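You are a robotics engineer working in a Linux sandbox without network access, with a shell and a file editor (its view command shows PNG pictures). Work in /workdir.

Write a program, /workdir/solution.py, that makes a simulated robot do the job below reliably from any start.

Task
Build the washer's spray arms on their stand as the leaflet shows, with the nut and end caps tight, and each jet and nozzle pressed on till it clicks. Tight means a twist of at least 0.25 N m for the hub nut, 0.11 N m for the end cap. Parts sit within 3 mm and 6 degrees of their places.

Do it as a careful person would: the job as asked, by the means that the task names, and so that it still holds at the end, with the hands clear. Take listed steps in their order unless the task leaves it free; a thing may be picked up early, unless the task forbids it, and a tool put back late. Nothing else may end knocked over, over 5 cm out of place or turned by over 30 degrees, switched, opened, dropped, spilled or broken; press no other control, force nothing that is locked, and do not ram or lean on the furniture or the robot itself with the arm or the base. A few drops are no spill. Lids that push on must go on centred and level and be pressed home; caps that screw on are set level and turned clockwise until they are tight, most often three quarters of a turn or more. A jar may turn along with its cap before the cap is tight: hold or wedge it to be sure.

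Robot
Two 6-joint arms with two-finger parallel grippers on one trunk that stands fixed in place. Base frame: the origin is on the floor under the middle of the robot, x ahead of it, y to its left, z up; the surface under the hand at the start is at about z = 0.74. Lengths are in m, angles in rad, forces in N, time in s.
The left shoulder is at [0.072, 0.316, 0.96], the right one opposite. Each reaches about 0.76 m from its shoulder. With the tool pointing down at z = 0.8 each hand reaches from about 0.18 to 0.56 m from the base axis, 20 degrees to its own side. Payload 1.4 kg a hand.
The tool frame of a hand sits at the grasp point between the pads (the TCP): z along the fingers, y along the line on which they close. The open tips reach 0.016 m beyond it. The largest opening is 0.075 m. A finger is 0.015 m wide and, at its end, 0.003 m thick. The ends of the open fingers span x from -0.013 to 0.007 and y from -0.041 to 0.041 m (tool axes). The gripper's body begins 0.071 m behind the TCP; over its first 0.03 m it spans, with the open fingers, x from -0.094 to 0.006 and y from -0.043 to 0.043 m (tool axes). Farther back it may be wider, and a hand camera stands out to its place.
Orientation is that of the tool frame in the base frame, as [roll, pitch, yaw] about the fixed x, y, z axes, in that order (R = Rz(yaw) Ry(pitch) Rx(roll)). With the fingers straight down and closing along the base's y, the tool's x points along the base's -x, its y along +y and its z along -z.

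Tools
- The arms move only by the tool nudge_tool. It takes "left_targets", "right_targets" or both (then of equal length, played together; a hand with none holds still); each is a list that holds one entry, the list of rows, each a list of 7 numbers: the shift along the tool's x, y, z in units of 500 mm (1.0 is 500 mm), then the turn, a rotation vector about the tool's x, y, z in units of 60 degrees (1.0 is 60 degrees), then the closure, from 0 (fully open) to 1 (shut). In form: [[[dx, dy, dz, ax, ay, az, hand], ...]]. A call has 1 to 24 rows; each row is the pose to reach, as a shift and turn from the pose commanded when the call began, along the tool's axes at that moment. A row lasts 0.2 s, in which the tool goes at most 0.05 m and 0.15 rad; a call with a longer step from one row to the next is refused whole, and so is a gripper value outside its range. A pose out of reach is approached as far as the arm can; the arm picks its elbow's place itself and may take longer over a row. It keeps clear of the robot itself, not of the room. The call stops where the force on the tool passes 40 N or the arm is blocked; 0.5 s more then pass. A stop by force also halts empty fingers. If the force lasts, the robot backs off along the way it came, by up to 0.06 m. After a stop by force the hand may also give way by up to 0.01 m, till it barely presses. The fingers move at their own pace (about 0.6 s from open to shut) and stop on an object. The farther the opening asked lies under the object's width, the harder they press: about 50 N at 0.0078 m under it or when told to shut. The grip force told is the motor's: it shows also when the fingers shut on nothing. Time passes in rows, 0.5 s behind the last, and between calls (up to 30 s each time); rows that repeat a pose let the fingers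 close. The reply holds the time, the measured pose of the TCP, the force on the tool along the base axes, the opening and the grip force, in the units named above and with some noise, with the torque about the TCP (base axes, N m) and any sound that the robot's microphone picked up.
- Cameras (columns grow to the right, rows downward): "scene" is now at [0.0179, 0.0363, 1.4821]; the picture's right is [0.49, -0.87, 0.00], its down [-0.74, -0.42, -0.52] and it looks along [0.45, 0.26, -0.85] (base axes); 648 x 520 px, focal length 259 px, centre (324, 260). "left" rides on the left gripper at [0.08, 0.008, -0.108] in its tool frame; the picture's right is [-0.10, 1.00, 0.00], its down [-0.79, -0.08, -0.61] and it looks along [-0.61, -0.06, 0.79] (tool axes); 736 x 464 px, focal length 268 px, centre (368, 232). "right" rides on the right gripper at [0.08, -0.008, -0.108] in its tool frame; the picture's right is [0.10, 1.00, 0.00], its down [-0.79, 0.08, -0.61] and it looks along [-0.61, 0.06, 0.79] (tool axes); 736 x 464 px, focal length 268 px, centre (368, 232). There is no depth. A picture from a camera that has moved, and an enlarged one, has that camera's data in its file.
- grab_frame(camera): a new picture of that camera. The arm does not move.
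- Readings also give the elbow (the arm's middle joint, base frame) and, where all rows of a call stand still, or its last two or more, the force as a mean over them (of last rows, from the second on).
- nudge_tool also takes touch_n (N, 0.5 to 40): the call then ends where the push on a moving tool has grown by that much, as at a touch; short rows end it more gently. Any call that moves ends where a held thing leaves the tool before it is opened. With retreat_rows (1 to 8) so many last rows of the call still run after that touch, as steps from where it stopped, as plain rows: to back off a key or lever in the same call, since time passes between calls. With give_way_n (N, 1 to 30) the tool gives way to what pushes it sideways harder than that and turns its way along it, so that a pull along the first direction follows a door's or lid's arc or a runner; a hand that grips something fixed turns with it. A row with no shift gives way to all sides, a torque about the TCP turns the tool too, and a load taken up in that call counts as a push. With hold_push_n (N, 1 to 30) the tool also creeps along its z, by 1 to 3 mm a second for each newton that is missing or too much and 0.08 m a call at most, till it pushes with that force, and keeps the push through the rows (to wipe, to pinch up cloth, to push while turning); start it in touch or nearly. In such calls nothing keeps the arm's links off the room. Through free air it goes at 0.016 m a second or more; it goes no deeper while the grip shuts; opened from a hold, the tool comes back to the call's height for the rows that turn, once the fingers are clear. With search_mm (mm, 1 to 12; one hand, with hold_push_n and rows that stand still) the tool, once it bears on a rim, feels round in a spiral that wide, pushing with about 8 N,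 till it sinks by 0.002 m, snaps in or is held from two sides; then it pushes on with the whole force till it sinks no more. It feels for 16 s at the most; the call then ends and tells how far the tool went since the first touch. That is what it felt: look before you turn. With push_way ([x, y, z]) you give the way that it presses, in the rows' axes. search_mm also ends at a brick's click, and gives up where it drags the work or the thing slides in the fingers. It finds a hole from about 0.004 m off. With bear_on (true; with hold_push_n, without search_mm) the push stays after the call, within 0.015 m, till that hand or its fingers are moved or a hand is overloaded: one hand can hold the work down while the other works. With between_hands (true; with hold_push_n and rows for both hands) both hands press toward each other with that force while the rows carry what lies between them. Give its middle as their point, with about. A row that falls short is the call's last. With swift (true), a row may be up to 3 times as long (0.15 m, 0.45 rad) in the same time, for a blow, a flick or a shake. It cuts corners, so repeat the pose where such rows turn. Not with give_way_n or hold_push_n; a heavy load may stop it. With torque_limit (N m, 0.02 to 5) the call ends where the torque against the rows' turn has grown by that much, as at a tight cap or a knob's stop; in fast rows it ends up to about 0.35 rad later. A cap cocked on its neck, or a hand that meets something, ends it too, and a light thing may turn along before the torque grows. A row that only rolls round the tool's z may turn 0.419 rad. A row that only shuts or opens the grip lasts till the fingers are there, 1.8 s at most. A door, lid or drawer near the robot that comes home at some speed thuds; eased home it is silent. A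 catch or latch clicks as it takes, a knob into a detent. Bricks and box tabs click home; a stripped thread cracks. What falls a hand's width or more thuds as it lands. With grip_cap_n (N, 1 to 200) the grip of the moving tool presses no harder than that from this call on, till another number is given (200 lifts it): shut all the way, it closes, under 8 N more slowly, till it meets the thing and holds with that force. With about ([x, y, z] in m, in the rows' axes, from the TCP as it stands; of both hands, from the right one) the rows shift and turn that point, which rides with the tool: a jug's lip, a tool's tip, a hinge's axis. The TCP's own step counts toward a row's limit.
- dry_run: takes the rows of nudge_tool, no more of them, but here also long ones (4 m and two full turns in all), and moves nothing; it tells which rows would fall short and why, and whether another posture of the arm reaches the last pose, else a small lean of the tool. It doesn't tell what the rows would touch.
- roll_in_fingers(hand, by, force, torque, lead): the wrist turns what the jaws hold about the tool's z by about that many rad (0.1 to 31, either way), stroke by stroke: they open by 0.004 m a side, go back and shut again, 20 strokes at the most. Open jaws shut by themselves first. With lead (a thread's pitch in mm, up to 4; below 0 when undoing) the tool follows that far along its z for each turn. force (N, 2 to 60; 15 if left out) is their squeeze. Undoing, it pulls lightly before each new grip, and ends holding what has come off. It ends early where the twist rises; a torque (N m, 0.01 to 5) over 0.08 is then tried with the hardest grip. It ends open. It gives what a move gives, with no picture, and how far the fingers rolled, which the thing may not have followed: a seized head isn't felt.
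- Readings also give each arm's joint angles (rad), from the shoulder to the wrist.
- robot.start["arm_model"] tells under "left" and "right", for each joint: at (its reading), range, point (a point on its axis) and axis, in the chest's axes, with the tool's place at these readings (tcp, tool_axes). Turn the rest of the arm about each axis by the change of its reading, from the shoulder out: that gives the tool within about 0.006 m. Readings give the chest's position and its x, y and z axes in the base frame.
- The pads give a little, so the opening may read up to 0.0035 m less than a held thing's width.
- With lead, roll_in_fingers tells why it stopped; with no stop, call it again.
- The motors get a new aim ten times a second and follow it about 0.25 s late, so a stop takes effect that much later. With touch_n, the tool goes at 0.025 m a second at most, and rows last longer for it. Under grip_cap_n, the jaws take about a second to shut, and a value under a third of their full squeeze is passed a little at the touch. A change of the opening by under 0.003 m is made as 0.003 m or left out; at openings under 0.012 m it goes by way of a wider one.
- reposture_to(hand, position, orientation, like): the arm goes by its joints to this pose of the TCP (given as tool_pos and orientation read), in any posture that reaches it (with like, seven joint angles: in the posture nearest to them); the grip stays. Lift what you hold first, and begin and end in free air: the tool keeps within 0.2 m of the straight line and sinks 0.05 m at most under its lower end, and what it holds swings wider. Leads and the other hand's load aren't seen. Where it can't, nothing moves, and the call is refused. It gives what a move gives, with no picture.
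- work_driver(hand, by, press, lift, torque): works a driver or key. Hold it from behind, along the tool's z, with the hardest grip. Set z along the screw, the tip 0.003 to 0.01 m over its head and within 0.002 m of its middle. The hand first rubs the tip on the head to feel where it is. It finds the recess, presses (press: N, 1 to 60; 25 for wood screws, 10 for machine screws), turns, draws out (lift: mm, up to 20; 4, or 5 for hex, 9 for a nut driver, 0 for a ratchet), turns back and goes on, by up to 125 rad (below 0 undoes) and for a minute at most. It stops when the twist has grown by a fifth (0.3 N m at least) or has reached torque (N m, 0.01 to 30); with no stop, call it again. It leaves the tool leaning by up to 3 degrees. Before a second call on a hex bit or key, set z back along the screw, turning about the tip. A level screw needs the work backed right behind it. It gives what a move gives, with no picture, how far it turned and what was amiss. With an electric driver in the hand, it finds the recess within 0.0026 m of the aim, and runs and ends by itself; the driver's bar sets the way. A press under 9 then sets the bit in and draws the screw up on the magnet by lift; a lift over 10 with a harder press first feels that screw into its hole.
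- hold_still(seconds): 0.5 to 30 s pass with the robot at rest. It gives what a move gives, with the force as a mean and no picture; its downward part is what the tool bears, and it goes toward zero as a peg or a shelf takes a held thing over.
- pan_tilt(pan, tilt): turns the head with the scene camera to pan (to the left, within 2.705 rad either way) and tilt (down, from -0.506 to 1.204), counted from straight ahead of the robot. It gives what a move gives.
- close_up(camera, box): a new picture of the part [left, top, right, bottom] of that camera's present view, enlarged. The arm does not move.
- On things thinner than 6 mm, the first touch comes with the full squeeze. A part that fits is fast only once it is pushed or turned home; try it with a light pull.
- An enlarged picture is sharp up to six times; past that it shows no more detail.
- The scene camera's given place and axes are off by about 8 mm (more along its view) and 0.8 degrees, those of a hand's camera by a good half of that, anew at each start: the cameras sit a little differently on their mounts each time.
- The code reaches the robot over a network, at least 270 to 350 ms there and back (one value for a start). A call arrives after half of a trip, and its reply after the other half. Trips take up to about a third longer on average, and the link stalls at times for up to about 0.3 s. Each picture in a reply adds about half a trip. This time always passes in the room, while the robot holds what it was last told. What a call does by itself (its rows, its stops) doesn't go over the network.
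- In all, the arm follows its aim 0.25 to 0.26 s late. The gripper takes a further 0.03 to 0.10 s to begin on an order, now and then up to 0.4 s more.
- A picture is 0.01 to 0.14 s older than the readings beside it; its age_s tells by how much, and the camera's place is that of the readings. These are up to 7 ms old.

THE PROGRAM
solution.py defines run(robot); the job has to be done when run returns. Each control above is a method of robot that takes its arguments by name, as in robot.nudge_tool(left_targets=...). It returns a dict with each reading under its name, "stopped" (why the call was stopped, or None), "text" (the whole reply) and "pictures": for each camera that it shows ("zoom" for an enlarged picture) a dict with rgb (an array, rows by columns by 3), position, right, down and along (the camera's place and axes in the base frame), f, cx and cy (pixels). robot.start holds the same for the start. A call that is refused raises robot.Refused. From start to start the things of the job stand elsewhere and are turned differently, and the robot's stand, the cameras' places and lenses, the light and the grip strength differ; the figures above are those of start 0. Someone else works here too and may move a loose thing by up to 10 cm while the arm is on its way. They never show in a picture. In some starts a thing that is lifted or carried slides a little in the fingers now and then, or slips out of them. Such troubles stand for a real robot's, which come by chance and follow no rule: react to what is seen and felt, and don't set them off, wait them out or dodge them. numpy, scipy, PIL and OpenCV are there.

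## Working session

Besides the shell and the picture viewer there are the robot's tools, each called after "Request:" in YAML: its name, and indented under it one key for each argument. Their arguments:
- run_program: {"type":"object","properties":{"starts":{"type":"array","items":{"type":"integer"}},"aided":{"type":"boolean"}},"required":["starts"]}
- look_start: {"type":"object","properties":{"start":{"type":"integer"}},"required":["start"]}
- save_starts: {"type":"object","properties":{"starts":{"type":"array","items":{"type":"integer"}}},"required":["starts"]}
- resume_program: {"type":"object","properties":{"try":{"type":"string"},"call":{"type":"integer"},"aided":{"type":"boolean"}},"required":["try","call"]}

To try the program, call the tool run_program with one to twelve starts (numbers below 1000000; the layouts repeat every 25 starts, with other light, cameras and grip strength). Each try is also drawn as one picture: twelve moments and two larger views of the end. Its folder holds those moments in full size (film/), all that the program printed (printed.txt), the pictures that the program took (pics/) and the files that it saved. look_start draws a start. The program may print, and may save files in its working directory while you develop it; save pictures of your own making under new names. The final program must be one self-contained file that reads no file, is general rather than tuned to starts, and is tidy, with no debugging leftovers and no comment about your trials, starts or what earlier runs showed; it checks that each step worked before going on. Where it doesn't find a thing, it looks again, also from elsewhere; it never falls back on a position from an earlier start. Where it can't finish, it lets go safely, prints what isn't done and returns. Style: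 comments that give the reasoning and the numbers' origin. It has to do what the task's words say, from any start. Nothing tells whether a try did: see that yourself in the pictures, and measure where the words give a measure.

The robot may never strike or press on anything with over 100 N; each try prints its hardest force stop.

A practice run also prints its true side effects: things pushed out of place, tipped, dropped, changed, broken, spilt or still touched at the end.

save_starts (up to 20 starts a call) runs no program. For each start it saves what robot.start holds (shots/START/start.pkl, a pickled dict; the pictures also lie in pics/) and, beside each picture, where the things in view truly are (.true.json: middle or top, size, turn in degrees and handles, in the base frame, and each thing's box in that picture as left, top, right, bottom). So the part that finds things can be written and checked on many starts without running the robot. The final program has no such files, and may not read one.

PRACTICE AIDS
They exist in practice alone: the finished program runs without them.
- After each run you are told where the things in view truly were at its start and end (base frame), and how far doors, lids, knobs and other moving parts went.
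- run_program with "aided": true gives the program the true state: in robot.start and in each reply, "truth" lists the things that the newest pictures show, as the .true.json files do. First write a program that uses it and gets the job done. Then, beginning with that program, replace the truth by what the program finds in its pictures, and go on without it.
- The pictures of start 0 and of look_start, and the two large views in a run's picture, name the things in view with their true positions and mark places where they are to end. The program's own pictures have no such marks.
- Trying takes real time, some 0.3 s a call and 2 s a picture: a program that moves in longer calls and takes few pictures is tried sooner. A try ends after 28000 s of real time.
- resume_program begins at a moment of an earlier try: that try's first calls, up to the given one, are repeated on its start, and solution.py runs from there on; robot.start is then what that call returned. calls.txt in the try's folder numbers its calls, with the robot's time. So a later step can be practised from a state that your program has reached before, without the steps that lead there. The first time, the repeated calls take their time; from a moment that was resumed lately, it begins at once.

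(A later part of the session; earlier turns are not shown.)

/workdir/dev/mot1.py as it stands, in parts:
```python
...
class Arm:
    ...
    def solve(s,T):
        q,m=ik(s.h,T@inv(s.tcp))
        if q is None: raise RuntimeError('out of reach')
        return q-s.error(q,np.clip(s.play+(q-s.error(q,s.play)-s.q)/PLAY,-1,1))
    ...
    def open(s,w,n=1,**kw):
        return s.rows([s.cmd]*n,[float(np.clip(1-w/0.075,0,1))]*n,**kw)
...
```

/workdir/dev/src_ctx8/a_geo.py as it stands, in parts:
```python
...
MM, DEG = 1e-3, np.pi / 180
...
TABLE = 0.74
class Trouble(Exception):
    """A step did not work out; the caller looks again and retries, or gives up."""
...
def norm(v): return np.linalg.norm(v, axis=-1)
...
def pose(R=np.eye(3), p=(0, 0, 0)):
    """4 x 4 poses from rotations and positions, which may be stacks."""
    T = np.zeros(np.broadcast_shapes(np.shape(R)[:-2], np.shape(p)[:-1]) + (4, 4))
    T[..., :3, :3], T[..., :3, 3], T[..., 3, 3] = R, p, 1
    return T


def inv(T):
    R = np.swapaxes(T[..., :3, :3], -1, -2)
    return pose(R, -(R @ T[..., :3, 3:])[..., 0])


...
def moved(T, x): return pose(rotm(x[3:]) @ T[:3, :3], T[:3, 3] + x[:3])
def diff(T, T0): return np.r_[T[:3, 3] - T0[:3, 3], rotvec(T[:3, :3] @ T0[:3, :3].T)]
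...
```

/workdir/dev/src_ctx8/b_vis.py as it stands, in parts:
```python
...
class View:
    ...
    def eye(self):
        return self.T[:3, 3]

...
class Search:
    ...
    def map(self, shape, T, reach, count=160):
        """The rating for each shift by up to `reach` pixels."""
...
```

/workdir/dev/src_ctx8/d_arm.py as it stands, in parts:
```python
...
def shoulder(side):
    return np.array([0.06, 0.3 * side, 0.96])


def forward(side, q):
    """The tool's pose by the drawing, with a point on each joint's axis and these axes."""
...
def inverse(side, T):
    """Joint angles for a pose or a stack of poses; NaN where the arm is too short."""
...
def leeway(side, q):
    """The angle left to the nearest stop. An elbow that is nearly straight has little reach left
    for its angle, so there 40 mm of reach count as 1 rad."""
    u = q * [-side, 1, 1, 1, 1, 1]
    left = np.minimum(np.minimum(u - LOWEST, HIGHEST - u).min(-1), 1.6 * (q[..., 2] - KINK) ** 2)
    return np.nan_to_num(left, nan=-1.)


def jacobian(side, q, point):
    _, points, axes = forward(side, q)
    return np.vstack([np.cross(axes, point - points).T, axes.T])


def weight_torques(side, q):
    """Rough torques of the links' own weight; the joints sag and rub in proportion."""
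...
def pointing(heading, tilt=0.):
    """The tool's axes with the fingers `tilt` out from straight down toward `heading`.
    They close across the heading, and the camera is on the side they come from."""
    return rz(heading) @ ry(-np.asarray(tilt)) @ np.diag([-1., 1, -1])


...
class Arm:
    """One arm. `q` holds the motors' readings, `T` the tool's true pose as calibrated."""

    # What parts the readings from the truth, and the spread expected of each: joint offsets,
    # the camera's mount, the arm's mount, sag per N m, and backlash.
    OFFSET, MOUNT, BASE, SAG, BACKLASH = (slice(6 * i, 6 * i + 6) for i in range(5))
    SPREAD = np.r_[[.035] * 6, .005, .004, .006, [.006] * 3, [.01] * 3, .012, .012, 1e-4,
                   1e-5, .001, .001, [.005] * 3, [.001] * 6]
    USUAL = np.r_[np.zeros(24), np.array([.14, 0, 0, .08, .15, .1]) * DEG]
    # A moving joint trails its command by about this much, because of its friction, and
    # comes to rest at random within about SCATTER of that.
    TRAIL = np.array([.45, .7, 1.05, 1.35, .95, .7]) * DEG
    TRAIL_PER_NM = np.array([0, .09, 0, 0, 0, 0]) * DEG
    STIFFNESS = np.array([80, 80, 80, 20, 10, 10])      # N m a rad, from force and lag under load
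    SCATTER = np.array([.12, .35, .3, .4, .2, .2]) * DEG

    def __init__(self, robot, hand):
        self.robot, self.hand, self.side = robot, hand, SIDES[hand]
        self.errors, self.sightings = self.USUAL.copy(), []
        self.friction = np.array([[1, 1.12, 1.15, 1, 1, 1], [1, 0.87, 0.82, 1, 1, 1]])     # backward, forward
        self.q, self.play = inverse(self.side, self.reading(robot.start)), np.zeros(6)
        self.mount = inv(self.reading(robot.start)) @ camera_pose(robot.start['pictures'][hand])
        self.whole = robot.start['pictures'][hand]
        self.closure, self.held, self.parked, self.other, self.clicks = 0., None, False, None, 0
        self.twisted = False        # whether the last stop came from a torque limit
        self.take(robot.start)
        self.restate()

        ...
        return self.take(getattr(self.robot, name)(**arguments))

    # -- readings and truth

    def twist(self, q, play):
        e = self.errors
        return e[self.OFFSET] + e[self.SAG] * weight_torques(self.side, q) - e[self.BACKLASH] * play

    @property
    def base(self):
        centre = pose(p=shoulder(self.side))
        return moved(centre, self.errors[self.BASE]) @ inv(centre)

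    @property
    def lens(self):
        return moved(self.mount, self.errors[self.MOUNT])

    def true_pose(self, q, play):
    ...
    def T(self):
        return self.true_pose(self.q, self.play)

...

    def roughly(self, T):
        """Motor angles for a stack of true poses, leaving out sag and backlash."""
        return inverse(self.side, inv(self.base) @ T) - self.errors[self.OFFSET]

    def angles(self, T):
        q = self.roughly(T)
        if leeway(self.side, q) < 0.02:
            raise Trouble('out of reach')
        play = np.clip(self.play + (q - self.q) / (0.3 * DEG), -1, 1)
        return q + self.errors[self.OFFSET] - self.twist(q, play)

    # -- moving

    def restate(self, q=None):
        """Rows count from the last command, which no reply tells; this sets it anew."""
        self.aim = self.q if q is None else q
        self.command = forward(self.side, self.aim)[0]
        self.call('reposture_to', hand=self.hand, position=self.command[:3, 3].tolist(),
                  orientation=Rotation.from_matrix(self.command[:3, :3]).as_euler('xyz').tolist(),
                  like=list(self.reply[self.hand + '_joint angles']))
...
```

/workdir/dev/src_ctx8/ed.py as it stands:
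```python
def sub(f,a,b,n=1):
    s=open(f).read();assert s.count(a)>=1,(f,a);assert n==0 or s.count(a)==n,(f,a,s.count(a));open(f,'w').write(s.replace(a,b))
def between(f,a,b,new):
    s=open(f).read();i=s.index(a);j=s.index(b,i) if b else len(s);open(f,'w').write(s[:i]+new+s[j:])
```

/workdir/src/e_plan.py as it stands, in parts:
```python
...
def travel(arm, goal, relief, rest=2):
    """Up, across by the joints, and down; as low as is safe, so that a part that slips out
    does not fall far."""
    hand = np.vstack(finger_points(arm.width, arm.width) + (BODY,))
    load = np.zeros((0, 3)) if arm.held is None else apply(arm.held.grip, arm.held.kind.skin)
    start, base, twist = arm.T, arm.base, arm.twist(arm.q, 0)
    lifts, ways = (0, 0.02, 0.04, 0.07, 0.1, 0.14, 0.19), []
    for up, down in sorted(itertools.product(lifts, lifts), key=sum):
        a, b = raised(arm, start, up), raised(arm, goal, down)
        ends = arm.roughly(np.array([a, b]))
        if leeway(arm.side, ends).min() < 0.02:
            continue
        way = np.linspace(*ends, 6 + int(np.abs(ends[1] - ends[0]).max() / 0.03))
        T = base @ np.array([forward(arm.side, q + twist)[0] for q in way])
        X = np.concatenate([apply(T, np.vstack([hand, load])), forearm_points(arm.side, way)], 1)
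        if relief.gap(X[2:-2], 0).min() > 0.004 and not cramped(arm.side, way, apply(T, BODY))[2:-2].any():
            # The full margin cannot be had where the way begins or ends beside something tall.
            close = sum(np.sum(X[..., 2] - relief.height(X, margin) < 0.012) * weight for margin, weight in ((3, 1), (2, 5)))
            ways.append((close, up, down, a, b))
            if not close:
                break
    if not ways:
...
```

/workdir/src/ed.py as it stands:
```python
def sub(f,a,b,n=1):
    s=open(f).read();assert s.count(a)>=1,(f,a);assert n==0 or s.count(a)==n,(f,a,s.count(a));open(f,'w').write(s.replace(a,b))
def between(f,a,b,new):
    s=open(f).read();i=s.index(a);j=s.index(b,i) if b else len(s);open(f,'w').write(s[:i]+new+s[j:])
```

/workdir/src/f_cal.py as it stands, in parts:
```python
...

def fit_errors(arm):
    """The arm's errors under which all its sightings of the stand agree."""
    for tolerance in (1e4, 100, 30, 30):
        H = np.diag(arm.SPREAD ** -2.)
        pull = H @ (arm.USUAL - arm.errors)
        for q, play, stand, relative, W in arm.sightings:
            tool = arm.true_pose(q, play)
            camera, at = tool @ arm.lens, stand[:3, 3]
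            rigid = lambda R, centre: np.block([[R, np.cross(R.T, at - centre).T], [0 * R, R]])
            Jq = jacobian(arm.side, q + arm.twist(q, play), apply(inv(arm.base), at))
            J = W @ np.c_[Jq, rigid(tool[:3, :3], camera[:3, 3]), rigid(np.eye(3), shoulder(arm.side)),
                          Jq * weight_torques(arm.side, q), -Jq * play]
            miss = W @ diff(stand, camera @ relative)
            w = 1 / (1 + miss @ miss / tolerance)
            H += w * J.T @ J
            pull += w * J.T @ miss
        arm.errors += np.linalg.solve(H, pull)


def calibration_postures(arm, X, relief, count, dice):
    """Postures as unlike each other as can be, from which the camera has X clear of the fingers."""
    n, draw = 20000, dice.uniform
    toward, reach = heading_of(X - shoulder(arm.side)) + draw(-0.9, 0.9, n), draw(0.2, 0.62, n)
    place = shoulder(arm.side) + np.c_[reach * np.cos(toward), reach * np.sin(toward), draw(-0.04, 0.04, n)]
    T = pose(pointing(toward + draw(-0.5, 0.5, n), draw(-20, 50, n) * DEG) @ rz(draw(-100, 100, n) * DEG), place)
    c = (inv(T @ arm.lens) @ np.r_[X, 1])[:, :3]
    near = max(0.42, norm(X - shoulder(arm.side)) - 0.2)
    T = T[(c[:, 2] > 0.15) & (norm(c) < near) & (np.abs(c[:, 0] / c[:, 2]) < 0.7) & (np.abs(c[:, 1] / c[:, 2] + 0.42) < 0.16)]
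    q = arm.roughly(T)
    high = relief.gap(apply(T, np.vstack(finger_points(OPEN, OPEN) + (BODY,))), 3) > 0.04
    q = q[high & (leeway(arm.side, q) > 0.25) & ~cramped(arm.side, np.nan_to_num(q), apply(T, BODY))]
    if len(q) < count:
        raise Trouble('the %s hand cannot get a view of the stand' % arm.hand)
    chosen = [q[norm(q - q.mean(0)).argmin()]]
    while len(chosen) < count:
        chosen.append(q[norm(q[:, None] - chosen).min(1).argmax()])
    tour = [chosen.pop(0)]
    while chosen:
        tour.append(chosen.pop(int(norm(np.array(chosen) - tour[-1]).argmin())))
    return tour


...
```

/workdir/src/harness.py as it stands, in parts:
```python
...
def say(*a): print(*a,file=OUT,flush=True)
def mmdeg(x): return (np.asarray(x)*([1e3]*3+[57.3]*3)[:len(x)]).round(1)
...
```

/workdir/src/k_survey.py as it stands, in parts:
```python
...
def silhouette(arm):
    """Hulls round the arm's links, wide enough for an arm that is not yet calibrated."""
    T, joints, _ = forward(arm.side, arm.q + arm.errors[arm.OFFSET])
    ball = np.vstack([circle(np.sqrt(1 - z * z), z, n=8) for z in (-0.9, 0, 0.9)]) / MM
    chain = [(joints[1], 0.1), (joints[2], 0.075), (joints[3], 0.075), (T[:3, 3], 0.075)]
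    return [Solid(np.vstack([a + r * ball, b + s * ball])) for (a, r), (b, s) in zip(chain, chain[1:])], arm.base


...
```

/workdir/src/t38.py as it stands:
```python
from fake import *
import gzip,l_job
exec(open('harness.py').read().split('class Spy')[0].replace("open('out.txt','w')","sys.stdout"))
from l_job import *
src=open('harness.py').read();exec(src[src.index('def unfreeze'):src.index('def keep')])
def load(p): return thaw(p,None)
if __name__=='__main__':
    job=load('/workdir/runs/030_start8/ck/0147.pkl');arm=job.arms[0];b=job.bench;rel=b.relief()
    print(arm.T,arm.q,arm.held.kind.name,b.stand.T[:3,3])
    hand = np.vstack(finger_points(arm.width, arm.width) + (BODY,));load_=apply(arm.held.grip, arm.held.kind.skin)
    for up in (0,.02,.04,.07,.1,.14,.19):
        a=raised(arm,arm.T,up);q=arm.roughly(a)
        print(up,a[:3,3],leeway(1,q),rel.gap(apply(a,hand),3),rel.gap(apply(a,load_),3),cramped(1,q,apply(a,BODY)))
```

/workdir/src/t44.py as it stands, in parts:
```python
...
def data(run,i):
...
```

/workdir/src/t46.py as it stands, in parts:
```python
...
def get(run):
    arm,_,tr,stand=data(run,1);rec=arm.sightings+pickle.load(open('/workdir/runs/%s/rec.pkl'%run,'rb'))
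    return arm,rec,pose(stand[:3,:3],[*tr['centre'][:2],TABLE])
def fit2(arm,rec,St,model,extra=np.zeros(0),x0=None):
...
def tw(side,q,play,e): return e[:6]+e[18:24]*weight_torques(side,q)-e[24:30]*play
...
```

```bash
cd /workdir/src; cat > t47.py <<'E'
from t46 import *
def make(at,nrm,damp,iters=1):
    def model(side,q,play,e):
        q1=q+tw(side,q,play,e);centre=pose(p=shoulder(side));B=moved(centre,np.r_[e[12:17],e[37]])@inv(centre)
        a=q1 if at else q;T=forward(side,a)[0];goal=B@T;d=np.zeros(6)
        for _ in range(iters):
            P=forward(side,a+d)[0];J=jacobian(side,a+d,P[:3,3]);x=diff(goal,P)
            d=d+J.T@np.linalg.solve(J@J.T+(e[38]*damp)**2*np.eye(6),x)
        m=np.abs(d).max() if nrm==0 else norm(d)
        return forward(side,q1+d*min(1,e[36]/m))[0]
    return model
def job(a):
    run,par=a
    arm,rec,St=get(run);arm.errors[0]+=0
    c,r,e=fit2(arm,rec,St,make(*par),np.array([.15 if par[1]==0 else .2,.04,.01]))
    return '%s %s %d med %.1f max %s'%(run,par,c,np.median(r),np.sort(r)[-4:].round(1)),(e[:6]/DEG).round(1),mmdeg(np.r_[e[12:17],e[37]]),e[[36,38]]
if __name__=='__main__':
  with Pool(2) as p:
    for r in p.imap(job,[(run,par) for par in eval(sys.argv[1]) for run in ('032_start14','032_start1')]): print(*r,flush=True)
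E
OMP_NUM_THREADS=1 timeout 570 python t47.py "[(0,0,1),(1,0,1),(0,2,1),(1,2,1),(1,0,1,2)]"
```

```text
032_start14 (0, 0, 1) 612 med 2.6 max [6.8 7.  7.2 7.3] [-2.9  0.4  0.3 -6.1  0.9  2.1] [-24.4  -0.2   3.4  -0.5  -0.9   3.2] [0.1591 0.0132]
032_start1 (0, 0, 1) 370 med 2.0 max [5.8 6.3 6.7 7.2] [-0.1 -0.  -0.  -3.6 -0.9 -1. ] [-13.4  -0.5   2.7  -0.2  -0.5  -0. ] [0.131  0.0116]
032_start14 (1, 0, 1) 671 med 3.3 max [7.  7.  7.2 7.7] [-3.   0.5 -0.1 -6.1  0.7  2.1] [-24.9   1.1   3.9  -0.3  -0.6   3.1] [0.1615 0.0126]
032_start1 (1, 0, 1) 384 med 2.0 max [6.  6.2 6.7 7.3] [-0.1 -0.  -0.1 -3.6 -1.  -1. ] [-13.2  -0.6   3.1  -0.2  -0.3  -0. ] [0.1272 0.0114]
032_start14 (0, 2, 1) 666 med 2.9 max [ 7.3  8.3  8.6 10. ] [-3.1  0.4  0.3 -6.2  0.9  2.1] [-26.4   0.5   4.2  -0.5  -0.8   3.2] [0.2273 0.0111]
032_start1 (0, 2, 1) 371 med 2.0 max [5.8 6.2 6.6 7.3] [-0.1 -0.  -0.  -3.6 -0.9 -1. ] [-13.4  -0.5   3.   -0.2  -0.4  -0. ] [0.1631 0.0113]
032_start14 (1, 2, 1) 724 med 3.3 max [ 7.5  8.1  8.4 10.1] [-3.1  0.5 -0.2 -6.1  0.7  2.1] [-26.9   2.2   4.4  -0.3  -0.5   3. ] [0.2272 0.0105]
032_start1 (1, 2, 1) 384 med 2.0 max [6.  6.2 6.7 7.4] [-0.1 -0.  -0.1 -3.6 -1.  -1. ] [-13.2  -0.6   3.3  -0.2  -0.3  -0. ] [0.158 0.011]
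032_start14 (1, 0, 1, 2) 679 med 3.2 max [6.8 6.9 7.4 7.5] [-3.5  0.4 -0.  -6.   0.9  2.1] [-24.7  -1.9   3.3  -0.3  -0.6   3.8] [0.1518 0.0168]
032_start1 (1, 0, 1, 2) 384 med 2.1 max [5.8 6.2 6.5 7.2] [-0.2 -0.  -0.1 -3.6 -0.9 -1. ] [-13.9  -0.6   2.3  -0.1  -0.5   0. ] [0.1306 0.0096]
```

```bash
cd /workdir/src; cat > t48.py <<'E'
from t47 import *
def job(run):
    arm,rec,St=get(run);model=make(0,0,1);out=[]
    c,r,e=fit2(arm,rec,St,model,np.array([.15,.04,.01]))
    out.append('%s %d %s %s'%(run,c,(e[18:30]/DEG).round(2),mmdeg(e[6:12])))
    for (q,play,_,rel,W),n in sorted(zip(rec,r),key=lambda r:r[0][0][2]):
        T=moved(St,e[30:36])@inv(rel)@inv(moved(arm.mount,e[6:12]));M=model(-1,q,play,e)
        if n>3.5: out.append('%s %s %.1f %s %s'%((q/DEG).round().astype(int),play.round(1),n,((inverse(-1,T)-inverse(-1,M))/DEG).round(1),mmdeg(diff(T,M))))
    return '\n'.join(out)
with Pool(2) as p: print(*p.map(job,('032_start14','032_start1')),sep='\n')
E
OMP_NUM_THREADS=1 timeout 570 python t48.py | sed 's/  */ /g'
```

```text
032_start14 612 [-0. 0.04 0.01 0.24 0.34 0.04 0.1 0.04 0.05 0.06 0.2 0.07] [ 7.8 2. 2.7 -0.2 -0.2 0. ]
[59 58 29 82 -2 -5] [ 1. -1. 1. -1. -0.9 -1. ] 4.5 [-0. -0.1 0. -0.1 -0.2 -0.1] [-0.1 0.6 0.5 0.2 0.1 0.2]
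[ 50 59 31 81 3 -88] [-1. -1. 1. -1. -1. -1.] 7.2 [-0.4 -0.2 0.4 -0.3 -0.2 -0. ] [ 2.2 -2.2 0.1 0.2 0. -0.3]
[46 57 33 78 1 3] [ 1. -1. 1. -0. 1. 0.6] 6.8 [ 0.2 0.6 -1. 0.7 -0. -0.1] [-1.5 1.5 -0.3 -0.2 0.2 0.3]
[34 46 41 83 -5 51] [-1. -0.6 -1. 1. -1. 0.8] 3.6 [-0.2 0.1 -0.2 0.2 -0. -0.1] [ 0.6 -1.1 -0.1 -0.1 0.1 -0.1]
[63 54 42 84 -2 1] [ 1. -1. 1. -0.1 -0.2 1. ] 6.3 [ 0.3 0.2 -0.3 0. 0.1 0.1] [-1.5 1.6 -0.3 0. -0.1 0.1]
[ 41 47 43 81 -5 -41] [-1. -1. 0. -0.3 1. -1. ] 3.6 [ 0.2 0. -0. 0.1 0.1 0. ] [-1. 0.6 -0.3 -0.1 0. 0.1]
[ 50 55 43 63 -8 -100] [ 1. -1. 1. -1. -1. -1.] 4.0 [ 0.2 -0.2 0.3 -0.1 0.2 0.2] [-1.7 0.8 0.2 -0. -0.1 0. ]
[ 37 51 44 51 -14 64] [ 1. -0.5 0.6 -1. -1. 0.6] 5.3 [ 0.2 0. -0.1 0.2 0. 0. ] [-1.6 1.5 0.2 -0. 0. 0.2]
[ 50 53 44 46 19 -50] [ 1. 0.2 1. -1. 1. -1. ] 4.7 [-0.3 -0.1 0.3 -0.2 -0.2 -0.1] [ 1.5 -1.7 -0.2 0.1 0.1 -0.1]
[57 50 44 54 13 75] [ 0.7 -1. 1. -0.7 0.7 1. ] 7.0 [ 0.3 0.1 -0.2 0.1 0.1 0. ] [-2.7 1.7 -0.2 -0.1 -0. 0.3]
[ 49 58 45 64 -15 2] [-0.9 0.8 -0.4 0. -1. 1. ] 6.3 [-0.3 0.2 -0.4 0.2 -0.1 0. ] [ 2.2 -1.1 0.2 0. 0.1 -0.3]
[41 46 45 67 -7 31] [-0.8 0.3 0.6 -0.2 1. 0.6] 4.5 [-0.2 0.5 -0.9 0.5 -0.1 -0.2] [ 2.1 -0.6 -0.1 -0.1 0.1 0. ]
[ 48 43 46 70 12 -13] [ 0.9 -1. 0.8 -0.8 1. -1. ] 7.3 [ 0.3 0.1 -0.2 0.3 0.1 0. ] [-2.1 1.7 0.1 -0.1 0. 0.3]
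[22 41 49 81 0 13] [-1. -0.1 1. -0.4 0.7 0.5] 6.6 [-0.3 0.2 -0.2 0. -0.1 -0.1] [ 1.4 -1.8 -0.2 0. 0. -0.2]
[ 55 41 50 84 4 -68] [ 1. 1. -0.6 0.1 0.6 -1. ] 5.3 [ 0.1 -0.4 0.7 -0.4 -0.2 -0. ] [-1.4 -0.2 -0.3 0.2 0.1 0.1]
[ 44 46 51 73 -5 -96] [-1. 0. 1. -1. -1. -1.] 3.6 [-0.2 -0.1 0.2 -0.2 -0.1 -0. ] [ 1.1 -0.9 -0.2 0.1 -0. -0.1]
[ 41 43 51 80 -2 -69] [-0.8 -0.3 1. -1. -0.9 -1. ] 6.6 [-0.3 0. -0.1 -0. -0.1 -0. ] [ 1.6 -1.6 0.1 0.1 -0. -0.3]
[ 26 44 52 53 -10 -56] [-1. -0.9 1. -1. 0.4 0.7] 5.7 [ 0.2 0.1 -0.2 0.3 0.1 0. ] [-1.2 1.9 0. -0.1 0.1 0.2]
[ 42 45 55 43 8 100] [-1. -0.7 0.7 -0.8 0.9 -1. ] 4.8 [ 0.3 -0. 0.1 0.1 0.2 -0. ] [-2.1 1.5 -0.2 -0.2 -0.1 0.2]
[ 46 42 57 56 1 -49] [ 0.8 -1. 0.7 0.8 0.8 0.6] 6.5 [ 0.3 0.2 -0.3 0.2 -0. -0. ] [-1.5 1.9 -0.3 -0.1 0.1 0.3]
[ 14 44 63 42 -24 -23] [-1. 0. -0.6 -0.4 -1. -1. ] 4.2 [ 0.2 0.1 -0.3 0.2 0. -0.1] [-0.2 2.1 0.1 -0. 0. 0.3]
[43 24 86 42 -8 -8] [ 0.9 0.8 1. -1. -0.5 -0.8] 4.2 [ 0.1 0.2 -0.6 0.6 -0.1 0. ] [-0.6 0.9 1. -0.1 0.2 0.1]
[ 38 34 104 -9 -6 -56] [-0.9 1. -1. -1. -0.4 1. ] 6.2 [-0.2 0.1 -0.2 0. 0.1 -0. ] [ 1.7 -1.2 0.3 -0. -0.1 -0.3]
[ 51 4 108 61 -1 -84] [ 1. 1. -0.9 -0. 1. 0.9] 3.7 [-0.1 -0. 0.2 -0.1 -0. -0.1] [ 0.2 -0.8 -0.7 -0. 0.1 -0. ]
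[ 51 8 116 16 -18 10] [ 1. 0.8 -0.5 -1. 1. -1. ] 4.3 [-0. 0.1 -0.2 0.2 0.2 -0. ] [ 0.9 -0.2 -0. -0.2 -0.1 -0.1]
[ 38 -1 122 53 -3 82] [ 1. -0.4 1. -1. -1. -1. ] 4.3 [-0. -0.2 0.2 -0. 0.1 0.1] [ 0. -0.7 0.1 -0. -0.1 -0.2]
032_start1 370 [0. 0.04 0.04 0.27 0.53 0.03 0.11 0.06 0.05 0.05 0.17 0.09] [-0.7 -0.2 -6. -0.3 0.4 -0. ]
[63 61 29 83 3 1] [ 0.9 -0.2 1. -1. 1. 1. ] 3.7 [ 0. -0.3 0.4 -0.1 -0.2 -0.2] [-1.1 -0.1 0.9 0.1 0.2 0.3]
[ 32 62 35 61 7 -15] [ 1. 0.9 -0.9 -1. 0.9 1. ] 6.3 [ 0.3 0.2 -0.3 0.2 0. -0. ] [-1.3 2.4 -0.1 -0.1 0.1 0.3]
[ 48 53 36 85 -4 -51] [ 1. 1. -1. 1. -0.9 -0.5] 7.2 [ 0.2 -0.2 0.6 -0.5 -0.2 0. ] [-1.6 1.5 -1.2 0.2 0.1 0.2]
[55 48 37 72 11 70] [ 0.8 -1. 1. -1. 0.7 1. ] 5.3 [ 0.2 -0.5 0.6 -0.3 -0.1 -0.1] [-2.3 0.3 1. 0.1 0. 0.3]
[29 49 41 81 -4 64] [-0.8 1. -1. 1. -0.9 -0.3] 6.7 [-0.3 -0. 0.1 -0.1 -0. -0. ] [ 1.5 -2. -0.3 0. -0. -0.3]
[54 58 45 69 5 6] [-1. -1. 1. -1. 0.9 1. ] 5.5 [-0.2 -0. 0. 0. 0. -0. ] [ 1.5 -1.3 -0.1 -0.1 -0. -0.2]
[ 19 45 53 66 -11 -13] [-0.7 1. -1. -0.7 -0.8 1. ] 5.8 [-0.2 -0.2 0.3 -0.3 -0.1 -0. ] [ 0.9 -1.8 -0.3 0.1 -0.1 -0.2]
[31 45 57 84 0 98] [-1. 0.4 1. 0.6 -1. -0.3] 5.1 [ 0. -0.1 0.1 -0.3 -0. 0.1] [ 0.8 0.6 0.1 0.2 -0.2 -0.1]
[62 20 98 26 19 58] [ 1. 1. -1. 1. 1. 1.] 5.2 [ 0.2 -0.2 0.2 -0.1 -0.1 -0. ] [-1.9 0.5 0.4 0.1 0. 0.3]
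```

```bash
cd /workdir/src; cat > t49.py <<'E'
from t47 import *
def job(a):
    run,i=a
    arm,out,tr,stand=data(run,i);St=pose(stand[:3,:3],[*tr['centre'][:2],TABLE]);m=make(0,0,1)
    def model(side,q,play,e):
        e=np.r_[e[:36],.15,e[36],.01];return m(side,q,play,e)
    c,r,e=fit2(arm,arm.sightings,St,model,np.array([.001]))
    return '%s %s %3d max %.0f'%(run,arm.hand[0],c,r.max()),(e[:6]/DEG).round(1),mmdeg(np.r_[e[12:17],e[36]]),mmdeg(e[30:36])[3:],(e[18:24]/DEG).round(2)
with Pool(2) as p:
    for r in p.imap(job,[(run,i) for i in (0,1) for run in RUNS+['030_start6','029_start6'][:0]]): print(*r,flush=True)
E
OMP_NUM_THREADS=1 timeout 570 python t49.py
```

```text
031_start14 l  18 max 2 [-0.4  0.2 -0.   0.5 -1.2 -0.3] [ 3.2 -1.3 -2.7  0.1 -0.8  0.1] [-0.   0.1 -0. ] [ 0.    0.05  0.03  0.3   0.04 -0.  ]
031_start2 l  16 max 2 [ 0.3  0.2  0.5 -0.1 -1.4 -1.1] [-0.2 -5.8  0.3 -0.1 -0.6  0.1] [ 0.   0.1 -0.1] [0.   0.02 0.01 0.27 0.03 0.  ]
030_start0 l  13 max 1 [-0.1  0.4  0.2 -0.3  1.1 -1. ] [-1.2  5.3  0.9  0.2 -0.3  0.1] [-0.   0.   0.2] [-0.    0.01  0.    0.04  0.1  -0.01]
030_start8 l  33 max 3 [-0.6 -0.1  1.1 -0.4 -3.4 -2.3] [ 1.4 -4.9  2.  -0.  -0.5  0.1] [0.  0.1 0.7] [-0.    0.02  0.01  0.18  0.09  0.02]
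029_start1 l  31 max 2 [ 0.6  0.2 -0.2  1.5  2.  -3.8] [ 7.6  4.5 -3.5  0.4 -0.9  0.1] [-0.1  0.   0.3] [ 0.    0.05  0.04  0.4   0.09 -0.  ]
029_start3 l  39 max 3 [ 0.  -0.1  0.2  2.4 -0.9 -0.7] [10.7 -2.9 -3.8 -0.  -0.4  0.1] [-0.  -0.  -0.2] [-0.    0.03  0.02  0.18  0.2  -0.  ]
030_start13 l 135 max 16 [ 1.1  0.6  0.1  2.7  2.5 -1.7] [ 6.5  2.4 -4.4  0.4 -0.9  0.1] [-0.1  0.   0.5] [-0.   -0.    0.02  0.03  0.12  0.  ]
031_start4 l  43 max 5 [ 0.6  0.5  0.3  1.7  0.5 -3.9] [ 6.  -2.  -3.   0.1 -0.9  0.1] [-0.   0.1  0.1] [-0.    0.03  0.01  0.18  0.14  0.02]
031_start14 r 132 max 9 [-1.4  1.  -0.3 -5.3  0.9  1.5] [-32.7  10.5  -2.3   0.1  -0.9   0.1] [ 0.2  0.1 -0.9] [ 0.    0.    0.02 -0.24  0.48  0.03]
031_start2 r  69 max 4 [-0.1  0.3 -0.4  2.9  1.8 -4. ] [ 3.6  9.  -2.7 -0.6 -0.2  0.1] [ 0.1 -0.1 -1.5] [ 0.    0.   -0.01  0.1   0.2  -0.01]
030_start0 r  36 max 3 [-0.6 -0.4  0.7  1.8 -1.1 -0.5] [ 7.8  1.8 -1.7 -0.4 -0.6  0.1] [0.1 0.1 0.3] [-0.    0.04  0.03  0.07  0.06 -0.  ]
030_start8 r  42 max 3 [ 0.  -0.3  0.2  2.8 -0.6 -3.6] [14.3  0.9 -4.2 -0.1 -0.5  0.1] [-0.   0.2  0.8] [ 0.    0.05 -0.    0.39  0.18  0.  ]
029_start1 r  48 max 5 [ 0.2  0.4  0.3 -3.8 -0.9 -1. ] [-13.   -3.7   4.7  -0.4  -0.5   0.1] [-0.  -0.1  0.8] [ 0.    0.   -0.   -0.09  0.15 -0.01]
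029_start3 r  54 max 5 [-0.2 -0.1  1.   2.8  1.7 -1.2] [ 9.2  8.7 -0.4  0.1 -0.3  0.1] [-0.  -0.  -0.9] [-0.    0.01  0.02  0.14  0.17  0.  ]
030_start13 r  34 max 2 [ 0.2  1.4 -0.4 -4.2  2.6  0.5] [-19.3   5.6   1.9   0.4  -1.3   0.1] [ 0.1  0.1 -0.6] [0.   0.02 0.03 0.26 0.02 0.01]
031_start4 r 145 max 12 [ 0.2  0.5 -0.1 -1.2 -0.5 -0.7] [-1.  -5.2  0.2 -0.7 -0.6  0.1] [0.1 0.1 0.1] [ 0.   -0.   -0.02  0.1   0.1  -0.03]
```

```bash
cd /workdir/src; cp -r /workdir/src /workdir/dev/src_ctx9; grep -n "\.errors\|\.base\b\|\.twist(\|roughly" [a-p]_*.py | cut -c1-150; cat > /tmp/e.py <<'E'
from ed import *
between('d_arm.py',"    # What parts the readings from the truth","    # A moving joint trails",'''    # What parts the readings from the truth, and the spread expected of each: joint offsets,
    # the camera's mount, the arm's place in the head camera's world, sag per N m, and backlash.
    OFFSET, MOUNT, BASE, SAG, BACKLASH = (slice(6 * i, 6 * i + 6) for i in range(5))
    SPREAD = np.r_[.03, .012, .012, [.045] * 3, .005, .004, .006, [.006] * 3, [.01] * 3, .008, .008, .014,
                   1e-5, .0006, .0006, [.004] * 3, [.001] * 6]
    USUAL = np.r_[np.zeros(18), np.array([0, .04, .02, .2, .15, 0, .12, .04, .04, .06, .16, .09]) * DEG]
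    MOST_MADE_UP = 0.15     # rad; see `believe`
''')
sub('d_arm.py',"        self.errors, self.sightings = self.USUAL.copy(), []\n","        self.believe(self.USUAL)\n")
between('d_arm.py',"    def twist(self, q, play):","    @property\n    def T(self):",'''    def believe(self, errors):
        """Takes these errors as the arm's. The hand cameras show that the tip's error is taken out
        again by one rigid motion, which suits the space before the shoulder. The joints make that
        motion up, but by a limited angle, so it fades where the elbow is nearly straight."""
        self.errors, centre = errors, pose(p=shoulder(self.side))
        self.base = moved(centre, errors[self.BASE]) @ inv(centre)
        self.made_up, spots = np.eye(4), itertools.product((0.25, 0.45), (-0.12, 0.12), (-0.18, -0.06))
        T = pose(pointing(0), shoulder(self.side) + list(spots))
        read, true = T[:, :3, 3], np.array([forward(self.side, q + self.twist(q, 0))[0][:3, 3] for q in inverse(self.side, T)])
        R = Rotation.align_vectors(read - read.mean(0), true - true.mean(0))[0].as_matrix()
        self.made_up = pose(R, read.mean(0) - R @ true.mean(0))

    def limited(self, change):
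        return change / np.maximum(1, np.abs(change).max(-1, keepdims=True) / self.MOST_MADE_UP)

    def twist(self, q, play):
        """How far the joints truly are from these readings."""
        e, T = self.errors, forward(self.side, q)[0]
        J = jacobian(self.side, q, T[:3, 3])
        change = J.T @ np.linalg.solve(J @ J.T + 1e-4 * np.eye(6), diff(self.made_up @ T, T))
        return e[self.OFFSET] + e[self.SAG] * weight_torques(self.side, q) - e[self.BACKLASH] * play + self.limited(change)

    @property
    def lens(self):
        return moved(self.mount, self.errors[self.MOUNT])

    def true_pose(self, q, play):
        return self.base @ forward(self.side, q + self.twist(q, play))[0]

''')
between('d_arm.py',"    def roughly(self, T):","    # -- moving",'''    def roughly(self, T):
        """Motor angles for a stack of true poses, leaving out sag and backlash."""
        true, plain = (inverse(self.side, inv(B) @ T) for B in (self.base, self.base @ self.made_up))
        change = np.where(np.isnan(plain[..., 2:3]), [0, -0.5, 1, -0.5, 0, 0], true - plain)
        return true - self.limited(change) - self.errors[self.OFFSET]

    def angles(self, T):
        true, q = inverse(self.side, inv(self.base) @ T), self.roughly(T)
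        if leeway(self.side, q) < 0.02:
            raise Trouble('out of reach')
        for _ in range(4):
            q = true - self.twist(q, np.clip(self.play + (q - self.q) / (0.3 * DEG), -1, 1))
        return q

''')
sub('e_plan.py',"    start, base, twist = arm.T, arm.base, arm.twist(arm.q, 0)\n    lifts, ways = (0, 0.02, 0.04, 0.07, 0.1, 0.14, 0.19), []","    start, lifts, ways = arm.T, (0, 0.02, 0.04, 0.07, 0.1, 0.14, 0.19), []")
sub('e_plan.py',"T = base @ np.array([forward(arm.side, q + twist)[0] for q in way])","T = np.array([arm.true_pose(q, 0) for q in way])")
sub('k_survey.py',"arm.q + arm.errors[arm.OFFSET])","arm.q + arm.twist(arm.q, 0))")
between('f_cal.py',"def fit_errors(arm):","def calibration_postures",'''def fit_errors(arm, sightings):
    """Finds the arm's errors under which all its sightings of the stand agree (Gauss-Newton, with
    outliers weighed down)."""
    def misses(errors):
        arm.believe(errors)
        return np.array([W @ diff(stand, arm.true_pose(q, play) @ arm.lens @ seen) for q, play, stand, seen, W in sightings])

    x = (arm.errors - arm.USUAL) / arm.SPREAD
    for tolerance in (1e4, 100, 30, 30):
        miss, *nudged = (misses(arm.USUAL + (x + dx) * arm.SPREAD) for dx in np.vstack([0 * x, 0.01 * np.eye(len(x))]))
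        weight = np.repeat(1 / (1 + norm(miss) ** 2 / tolerance), 6)
        J = (nudged - miss).reshape(len(x), -1) / 0.01
        x -= np.linalg.solve(J * weight @ J.T + np.eye(len(x)), J * weight @ miss.ravel() + x)
    say('   misses', norm(misses(arm.USUAL + x * arm.SPREAD)).round(1))  #DBG
    arm.believe(arm.USUAL + x * arm.SPREAD)


''')
E
PYTHONPATH=. python /tmp/e.py; cat > t50.py <<'E'
from t38 import *
import glob,time
for run in ('032_start14','032_start1'):
    job=load(glob.glob('/workdir/runs/%s/ck/*.pkl'%run)[0]);arm=job.arms[1];first=arm.sightings
    rec=pickle.load(open('/workdir/runs/%s/rec.pkl'%run,'rb'));srt=sorted(rec,key=lambda r:r[0][2])
    for name,S in (('10',first),('8+3',first[:8]+[srt[0],srt[2],srt[5]]),('all',first+rec)):
        arm.believe(arm.USUAL);t=time.time();fit_errors(arm,S);fit_errors(arm,S)
        E=np.array([mmdeg(diff(st,arm.true_pose(q,p)@arm.lens@rel)) for q,p,st,rel,W in srt])
        print(run,name,round(time.time()-t),(arm.errors[:6]/DEG).round(1),mmdeg(arm.errors[12:18]),'made',mmdeg(diff(arm.made_up@pose(p=shoulder(-1)),pose(p=shoulder(-1)))))
        print('    straight rms',np.sqrt((E[:20]**2).mean(0)).round(1),'max',abs(E[:20]).max(0),' rest',np.sqrt((E[20:]**2).mean(0)).round(1))
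    e=[];r=[]
    for q,p,*_ in srt:
        arm.q,arm.play=q,p;T=arm.true_pose(q,p);e.append(norm(mmdeg(diff(arm.true_pose(arm.angles(T),p),T))[:3]));r.append(abs(arm.roughly(T)-q).max()/DEG)
    print('  inverse error',np.round(e[:12],1),max(e),'rough',np.round(r[:12],1))
E
OMP_NUM_THREADS=1 python t50.py | grep -v misses
```

```text
d_arm.py:105:        self.errors, self.sightings = self.USUAL.copy(), []
d_arm.py:137:        e = self.errors
d_arm.py:143:        return moved(centre, self.errors[self.BASE]) @ inv(centre)
d_arm.py:147:        return moved(self.mount, self.errors[self.MOUNT])
d_arm.py:150:        return self.base @ forward(self.side, q + self.twist(q, play))[0]
d_arm.py:158:        q = self.q + self.twist(self.q, self.play)
d_arm.py:161:    def roughly(self, T):
d_arm.py:163:        return inverse(self.side, inv(self.base) @ T) - self.errors[self.OFFSET]
d_arm.py:166:        q = self.roughly(T)
d_arm.py:170:        return q + self.errors[self.OFFSET] - self.twist(q, play)
d_arm.py:293:            slack = self.errors[self.BACKLASH] * (np.sign(change) - self.play) * (change != 0)
e_plan.py:89:    q = arm.roughly(T)
e_plan.py:115:    room = leeway(arm.side, arm.roughly(options))
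e_plan.py:116:    enough = room >= min(0.15, leeway(arm.side, arm.roughly(T)), room.max()) - 1e-9
e_plan.py:123:    inside = leeway(arm.side, arm.roughly(options)) > 0.06
e_plan.py:134:    start, base, twist = arm.T, arm.base, arm.twist(arm.q, 0)
e_plan.py:138:        ends = arm.roughly(np.array([a, b]))
f_cal.py:25:        pull = H @ (arm.USUAL - arm.errors)
f_cal.py:30:            Jq = jacobian(arm.side, q + arm.twist(q, play), apply(inv(arm.base), at))
f_cal.py:37:        arm.errors += np.linalg.solve(H, pull)
f_cal.py:49:    q = arm.roughly(T)
f_cal.py:74:    say('calibrated', arm.hand, (arm.errors[:6] / DEG).round(1), mmdeg(arm.errors[6:12]), mmdeg(arm.errors[12:18]), (arm.errors[18:] / DEG
h_bench.py:149:        return np.where(leeway(arm.side, arm.roughly(high)) > 0.08, cost, np.inf)
k_survey.py:161:    T, joints, _ = forward(arm.side, arm.q + arm.errors[arm.OFFSET])
k_survey.py:164:    return [Solid(np.vstack([a + r * ball, b + s * ball])) for (a, r), (b, s) in zip(chain, chain[1:])], arm.base
l_job.py:48:        arm.errors, arm.sightings = arm.USUAL.copy(), []
numpy/linalg/_linalg.py:2431: RuntimeWarning: invalid value encountered in det
  r = _umath_linalg.det(a, signature=signature)
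Traceback (most recent call last):
  File "/workdir/src/t50.py", line 7, in <module>
    arm.believe(arm.USUAL);t=time.time();fit_errors(arm,S);fit_errors(arm,S)
    ~~~~~~~~~~~^^^^^^^^^^^
  File "/workdir/src/d_arm.py", line 145, in believe
    read, true = T[:, :3, 3], np.array([forward(self.side, q + self.twist(q, 0))[0][:3, 3] for q in inverse(self.side, T)])
                                                               ~~~~~~~~~~^^^^^^
  File "/workdir/src/d_arm.py", line 156, in twist
    change = J.T @ np.linalg.solve(J @ J.T + 1e-4 * np.eye(6), diff(self.made_up @ T, T))
                                                               ~~~~^^^^^^^^^^^^^^^^^^^^^
  File "/workdir/src/a_geo.py", line 65, in diff
    def diff(T, T0): return np.r_[T[:3, 3] - T0[:3, 3], rotvec(T[:3, :3] @ T0[:3, :3].T)]
                                                        ~~~~~~^^^^^^^^^^^^^^^^^^^^^^^^^^
  File "/workdir/src/a_geo.py", line 38, in rotvec
    def rotvec(R): return Rotation.from_matrix(R).as_rotvec()
                          ~~~~~~~~~~~~~~~~~~~~^^^
  File "scipy/spatial/transform/_rotation.pyx", line 1159, in scipy.spatial.transform._rotation.Rotation.from_matrix
numpy.linalg.LinAlgError: SVD did not converge
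```

```bash
cd /workdir/src; cat > /tmp/e.py <<'E'
from ed import *
between('d_arm.py',"        self.made_up, spots =","        R = Rotation.align_vectors",'''        self.made_up = np.eye(4)
        postures = [np.array([yaw, lean, bend, np.pi - lean - bend, 0, 0])
                    for yaw in (-0.4, 0.4) for lean, bend in ((0.3, 2.), (0.3, 1.55), (0.85, 1.3))]
        read, true = (np.array([forward(self.side, q + k * self.twist(q, 0))[0][:3, 3] for q in postures]) for k in (0, 1))
''')
E
PYTHONPATH=. python /tmp/e.py; OMP_NUM_THREADS=1 python t50.py | grep -v misses
```

```text
032_start14 10 2 [-3.9  0.5  0.2 -6.1  1.   2. ] [-2.9  9.9 -1.3 -0.3  0.2  0.1] made [-22.7   0.2   3.1  -0.1  -1.    4.1]
    straight rms [3.5 3.1 1.3 0.2 0.1 0.4] max [6.3 5.8 3.1 0.4 0.2 0.8]  rest [1.7 1.6 0.9 0.1 0.1 0.2]
032_start14 8+3 2 [-2.5  0.4 -0.1 -5.9  0.6  1.7] [-5.1 10.6 -1.6 -0.5  0.1 -0.3] made [-23.5   0.1   2.5  -0.   -0.8   2.6]
    straight rms [1.8 1.6 0.7 0.2 0.2 0.2] max [4.  3.2 1.7 0.3 0.4 0.5]  rest [1.5 1.8 0.8 0.2 0.2 0.2]
 1.9 4.2 2.  1.  1.9 1.8 2.5 6.4 2.7 3.6 1.8 7.4 2.8 3.1 0.7 1.8 1.3]
 1.9 4.5 2.2 1.2 1.9 1.9 2.7 6.  2.7 3.9 2.3 6.7 3.8 3.3 0.9 1.8 1.7]
032_start14 all 8 [-2.8  0.3  0.  -6.   0.9  2.3] [-4.1  8.1  0.1 -0.6  0.   0.1] made [-23.1   0.1   2.7  -0.   -0.7   2.9]
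    straight rms [1.3 1.3 0.4 0.2 0.1 0.2] max [2.6 2.6 0.9 0.3 0.3 0.3]  rest [1.2 1.  0.4 0.1 0.1 0.1]
  inverse error [0.2 0.  0.1 0.3 0.  0.1 0.1 0.  0.  0.2 0.  0.1] 0.30000000000000004 rough [1.6 0.4 1.3 2.5 0.7 0.3 1.7 0.3 0.5 1.8 0.4 1.8]
032_start1 10 2 [-0.1  0.2 -0.  -3.7 -0.9 -1. ] [-0.9  9.4  1.1 -0.4  0.  -0.3] made [-14.5  -0.3   2.    0.   -0.4  -0.2]
    straight rms [1.7 1.4 0.5 0.1 0.2 0.2] max [3.3 3.2 1.  0.2 0.3 0.3]  rest [1.6 0.7 0.4 0.1 0.1 0.1]
032_start1 8+3 2 [ 0.   0.1 -0.4 -3.6 -1.  -1. ] [ 0.8 10.6 -0.1 -0.4 -0.  -0.3] made [-15.3  -0.3   1.1   0.   -0.4  -0.3]
    straight rms [1.1 1.4 0.6 0.1 0.1 0.2] max [2.6 3.2 1.4 0.2 0.3 0.3]  rest [1.3 1.  0.9 0.2 0.1 0.1]
 2.  2.1 1.7 1.3 1.4 2.2 1.2 2.  2.  2.  2.7 2.4 2.9 1.2 1.1 3.4]
 2.  2.1 1.7 1.3 1.4 2.2 1.2 2.  2.  2.  2.7 2.4 2.9 1.2 1.1 3.4]
032_start1 all 7 [-0.1  0.1 -0.3 -3.6 -0.9 -0.9] [ 0.6 10.4 -0.1 -0.3  0.  -0.3] made [-14.4  -0.3   1.4   0.   -0.5  -0.2]
    straight rms [1.  1.2 0.4 0.1 0.1 0.2] max [2.1 2.4 1.2 0.2 0.2 0.3]  rest [0.7 0.6 0.3 0.1 0.1 0.1]
  inverse error [0.1 0.1 0.  0.  0.  0.  0.  0.  0.  0.  0.  0. ] 0.1 rough [0.3 1.4 0.8 0.4 0.4 0.7 0.4 0.5 0.4 0.5 1.3 0.8]
```

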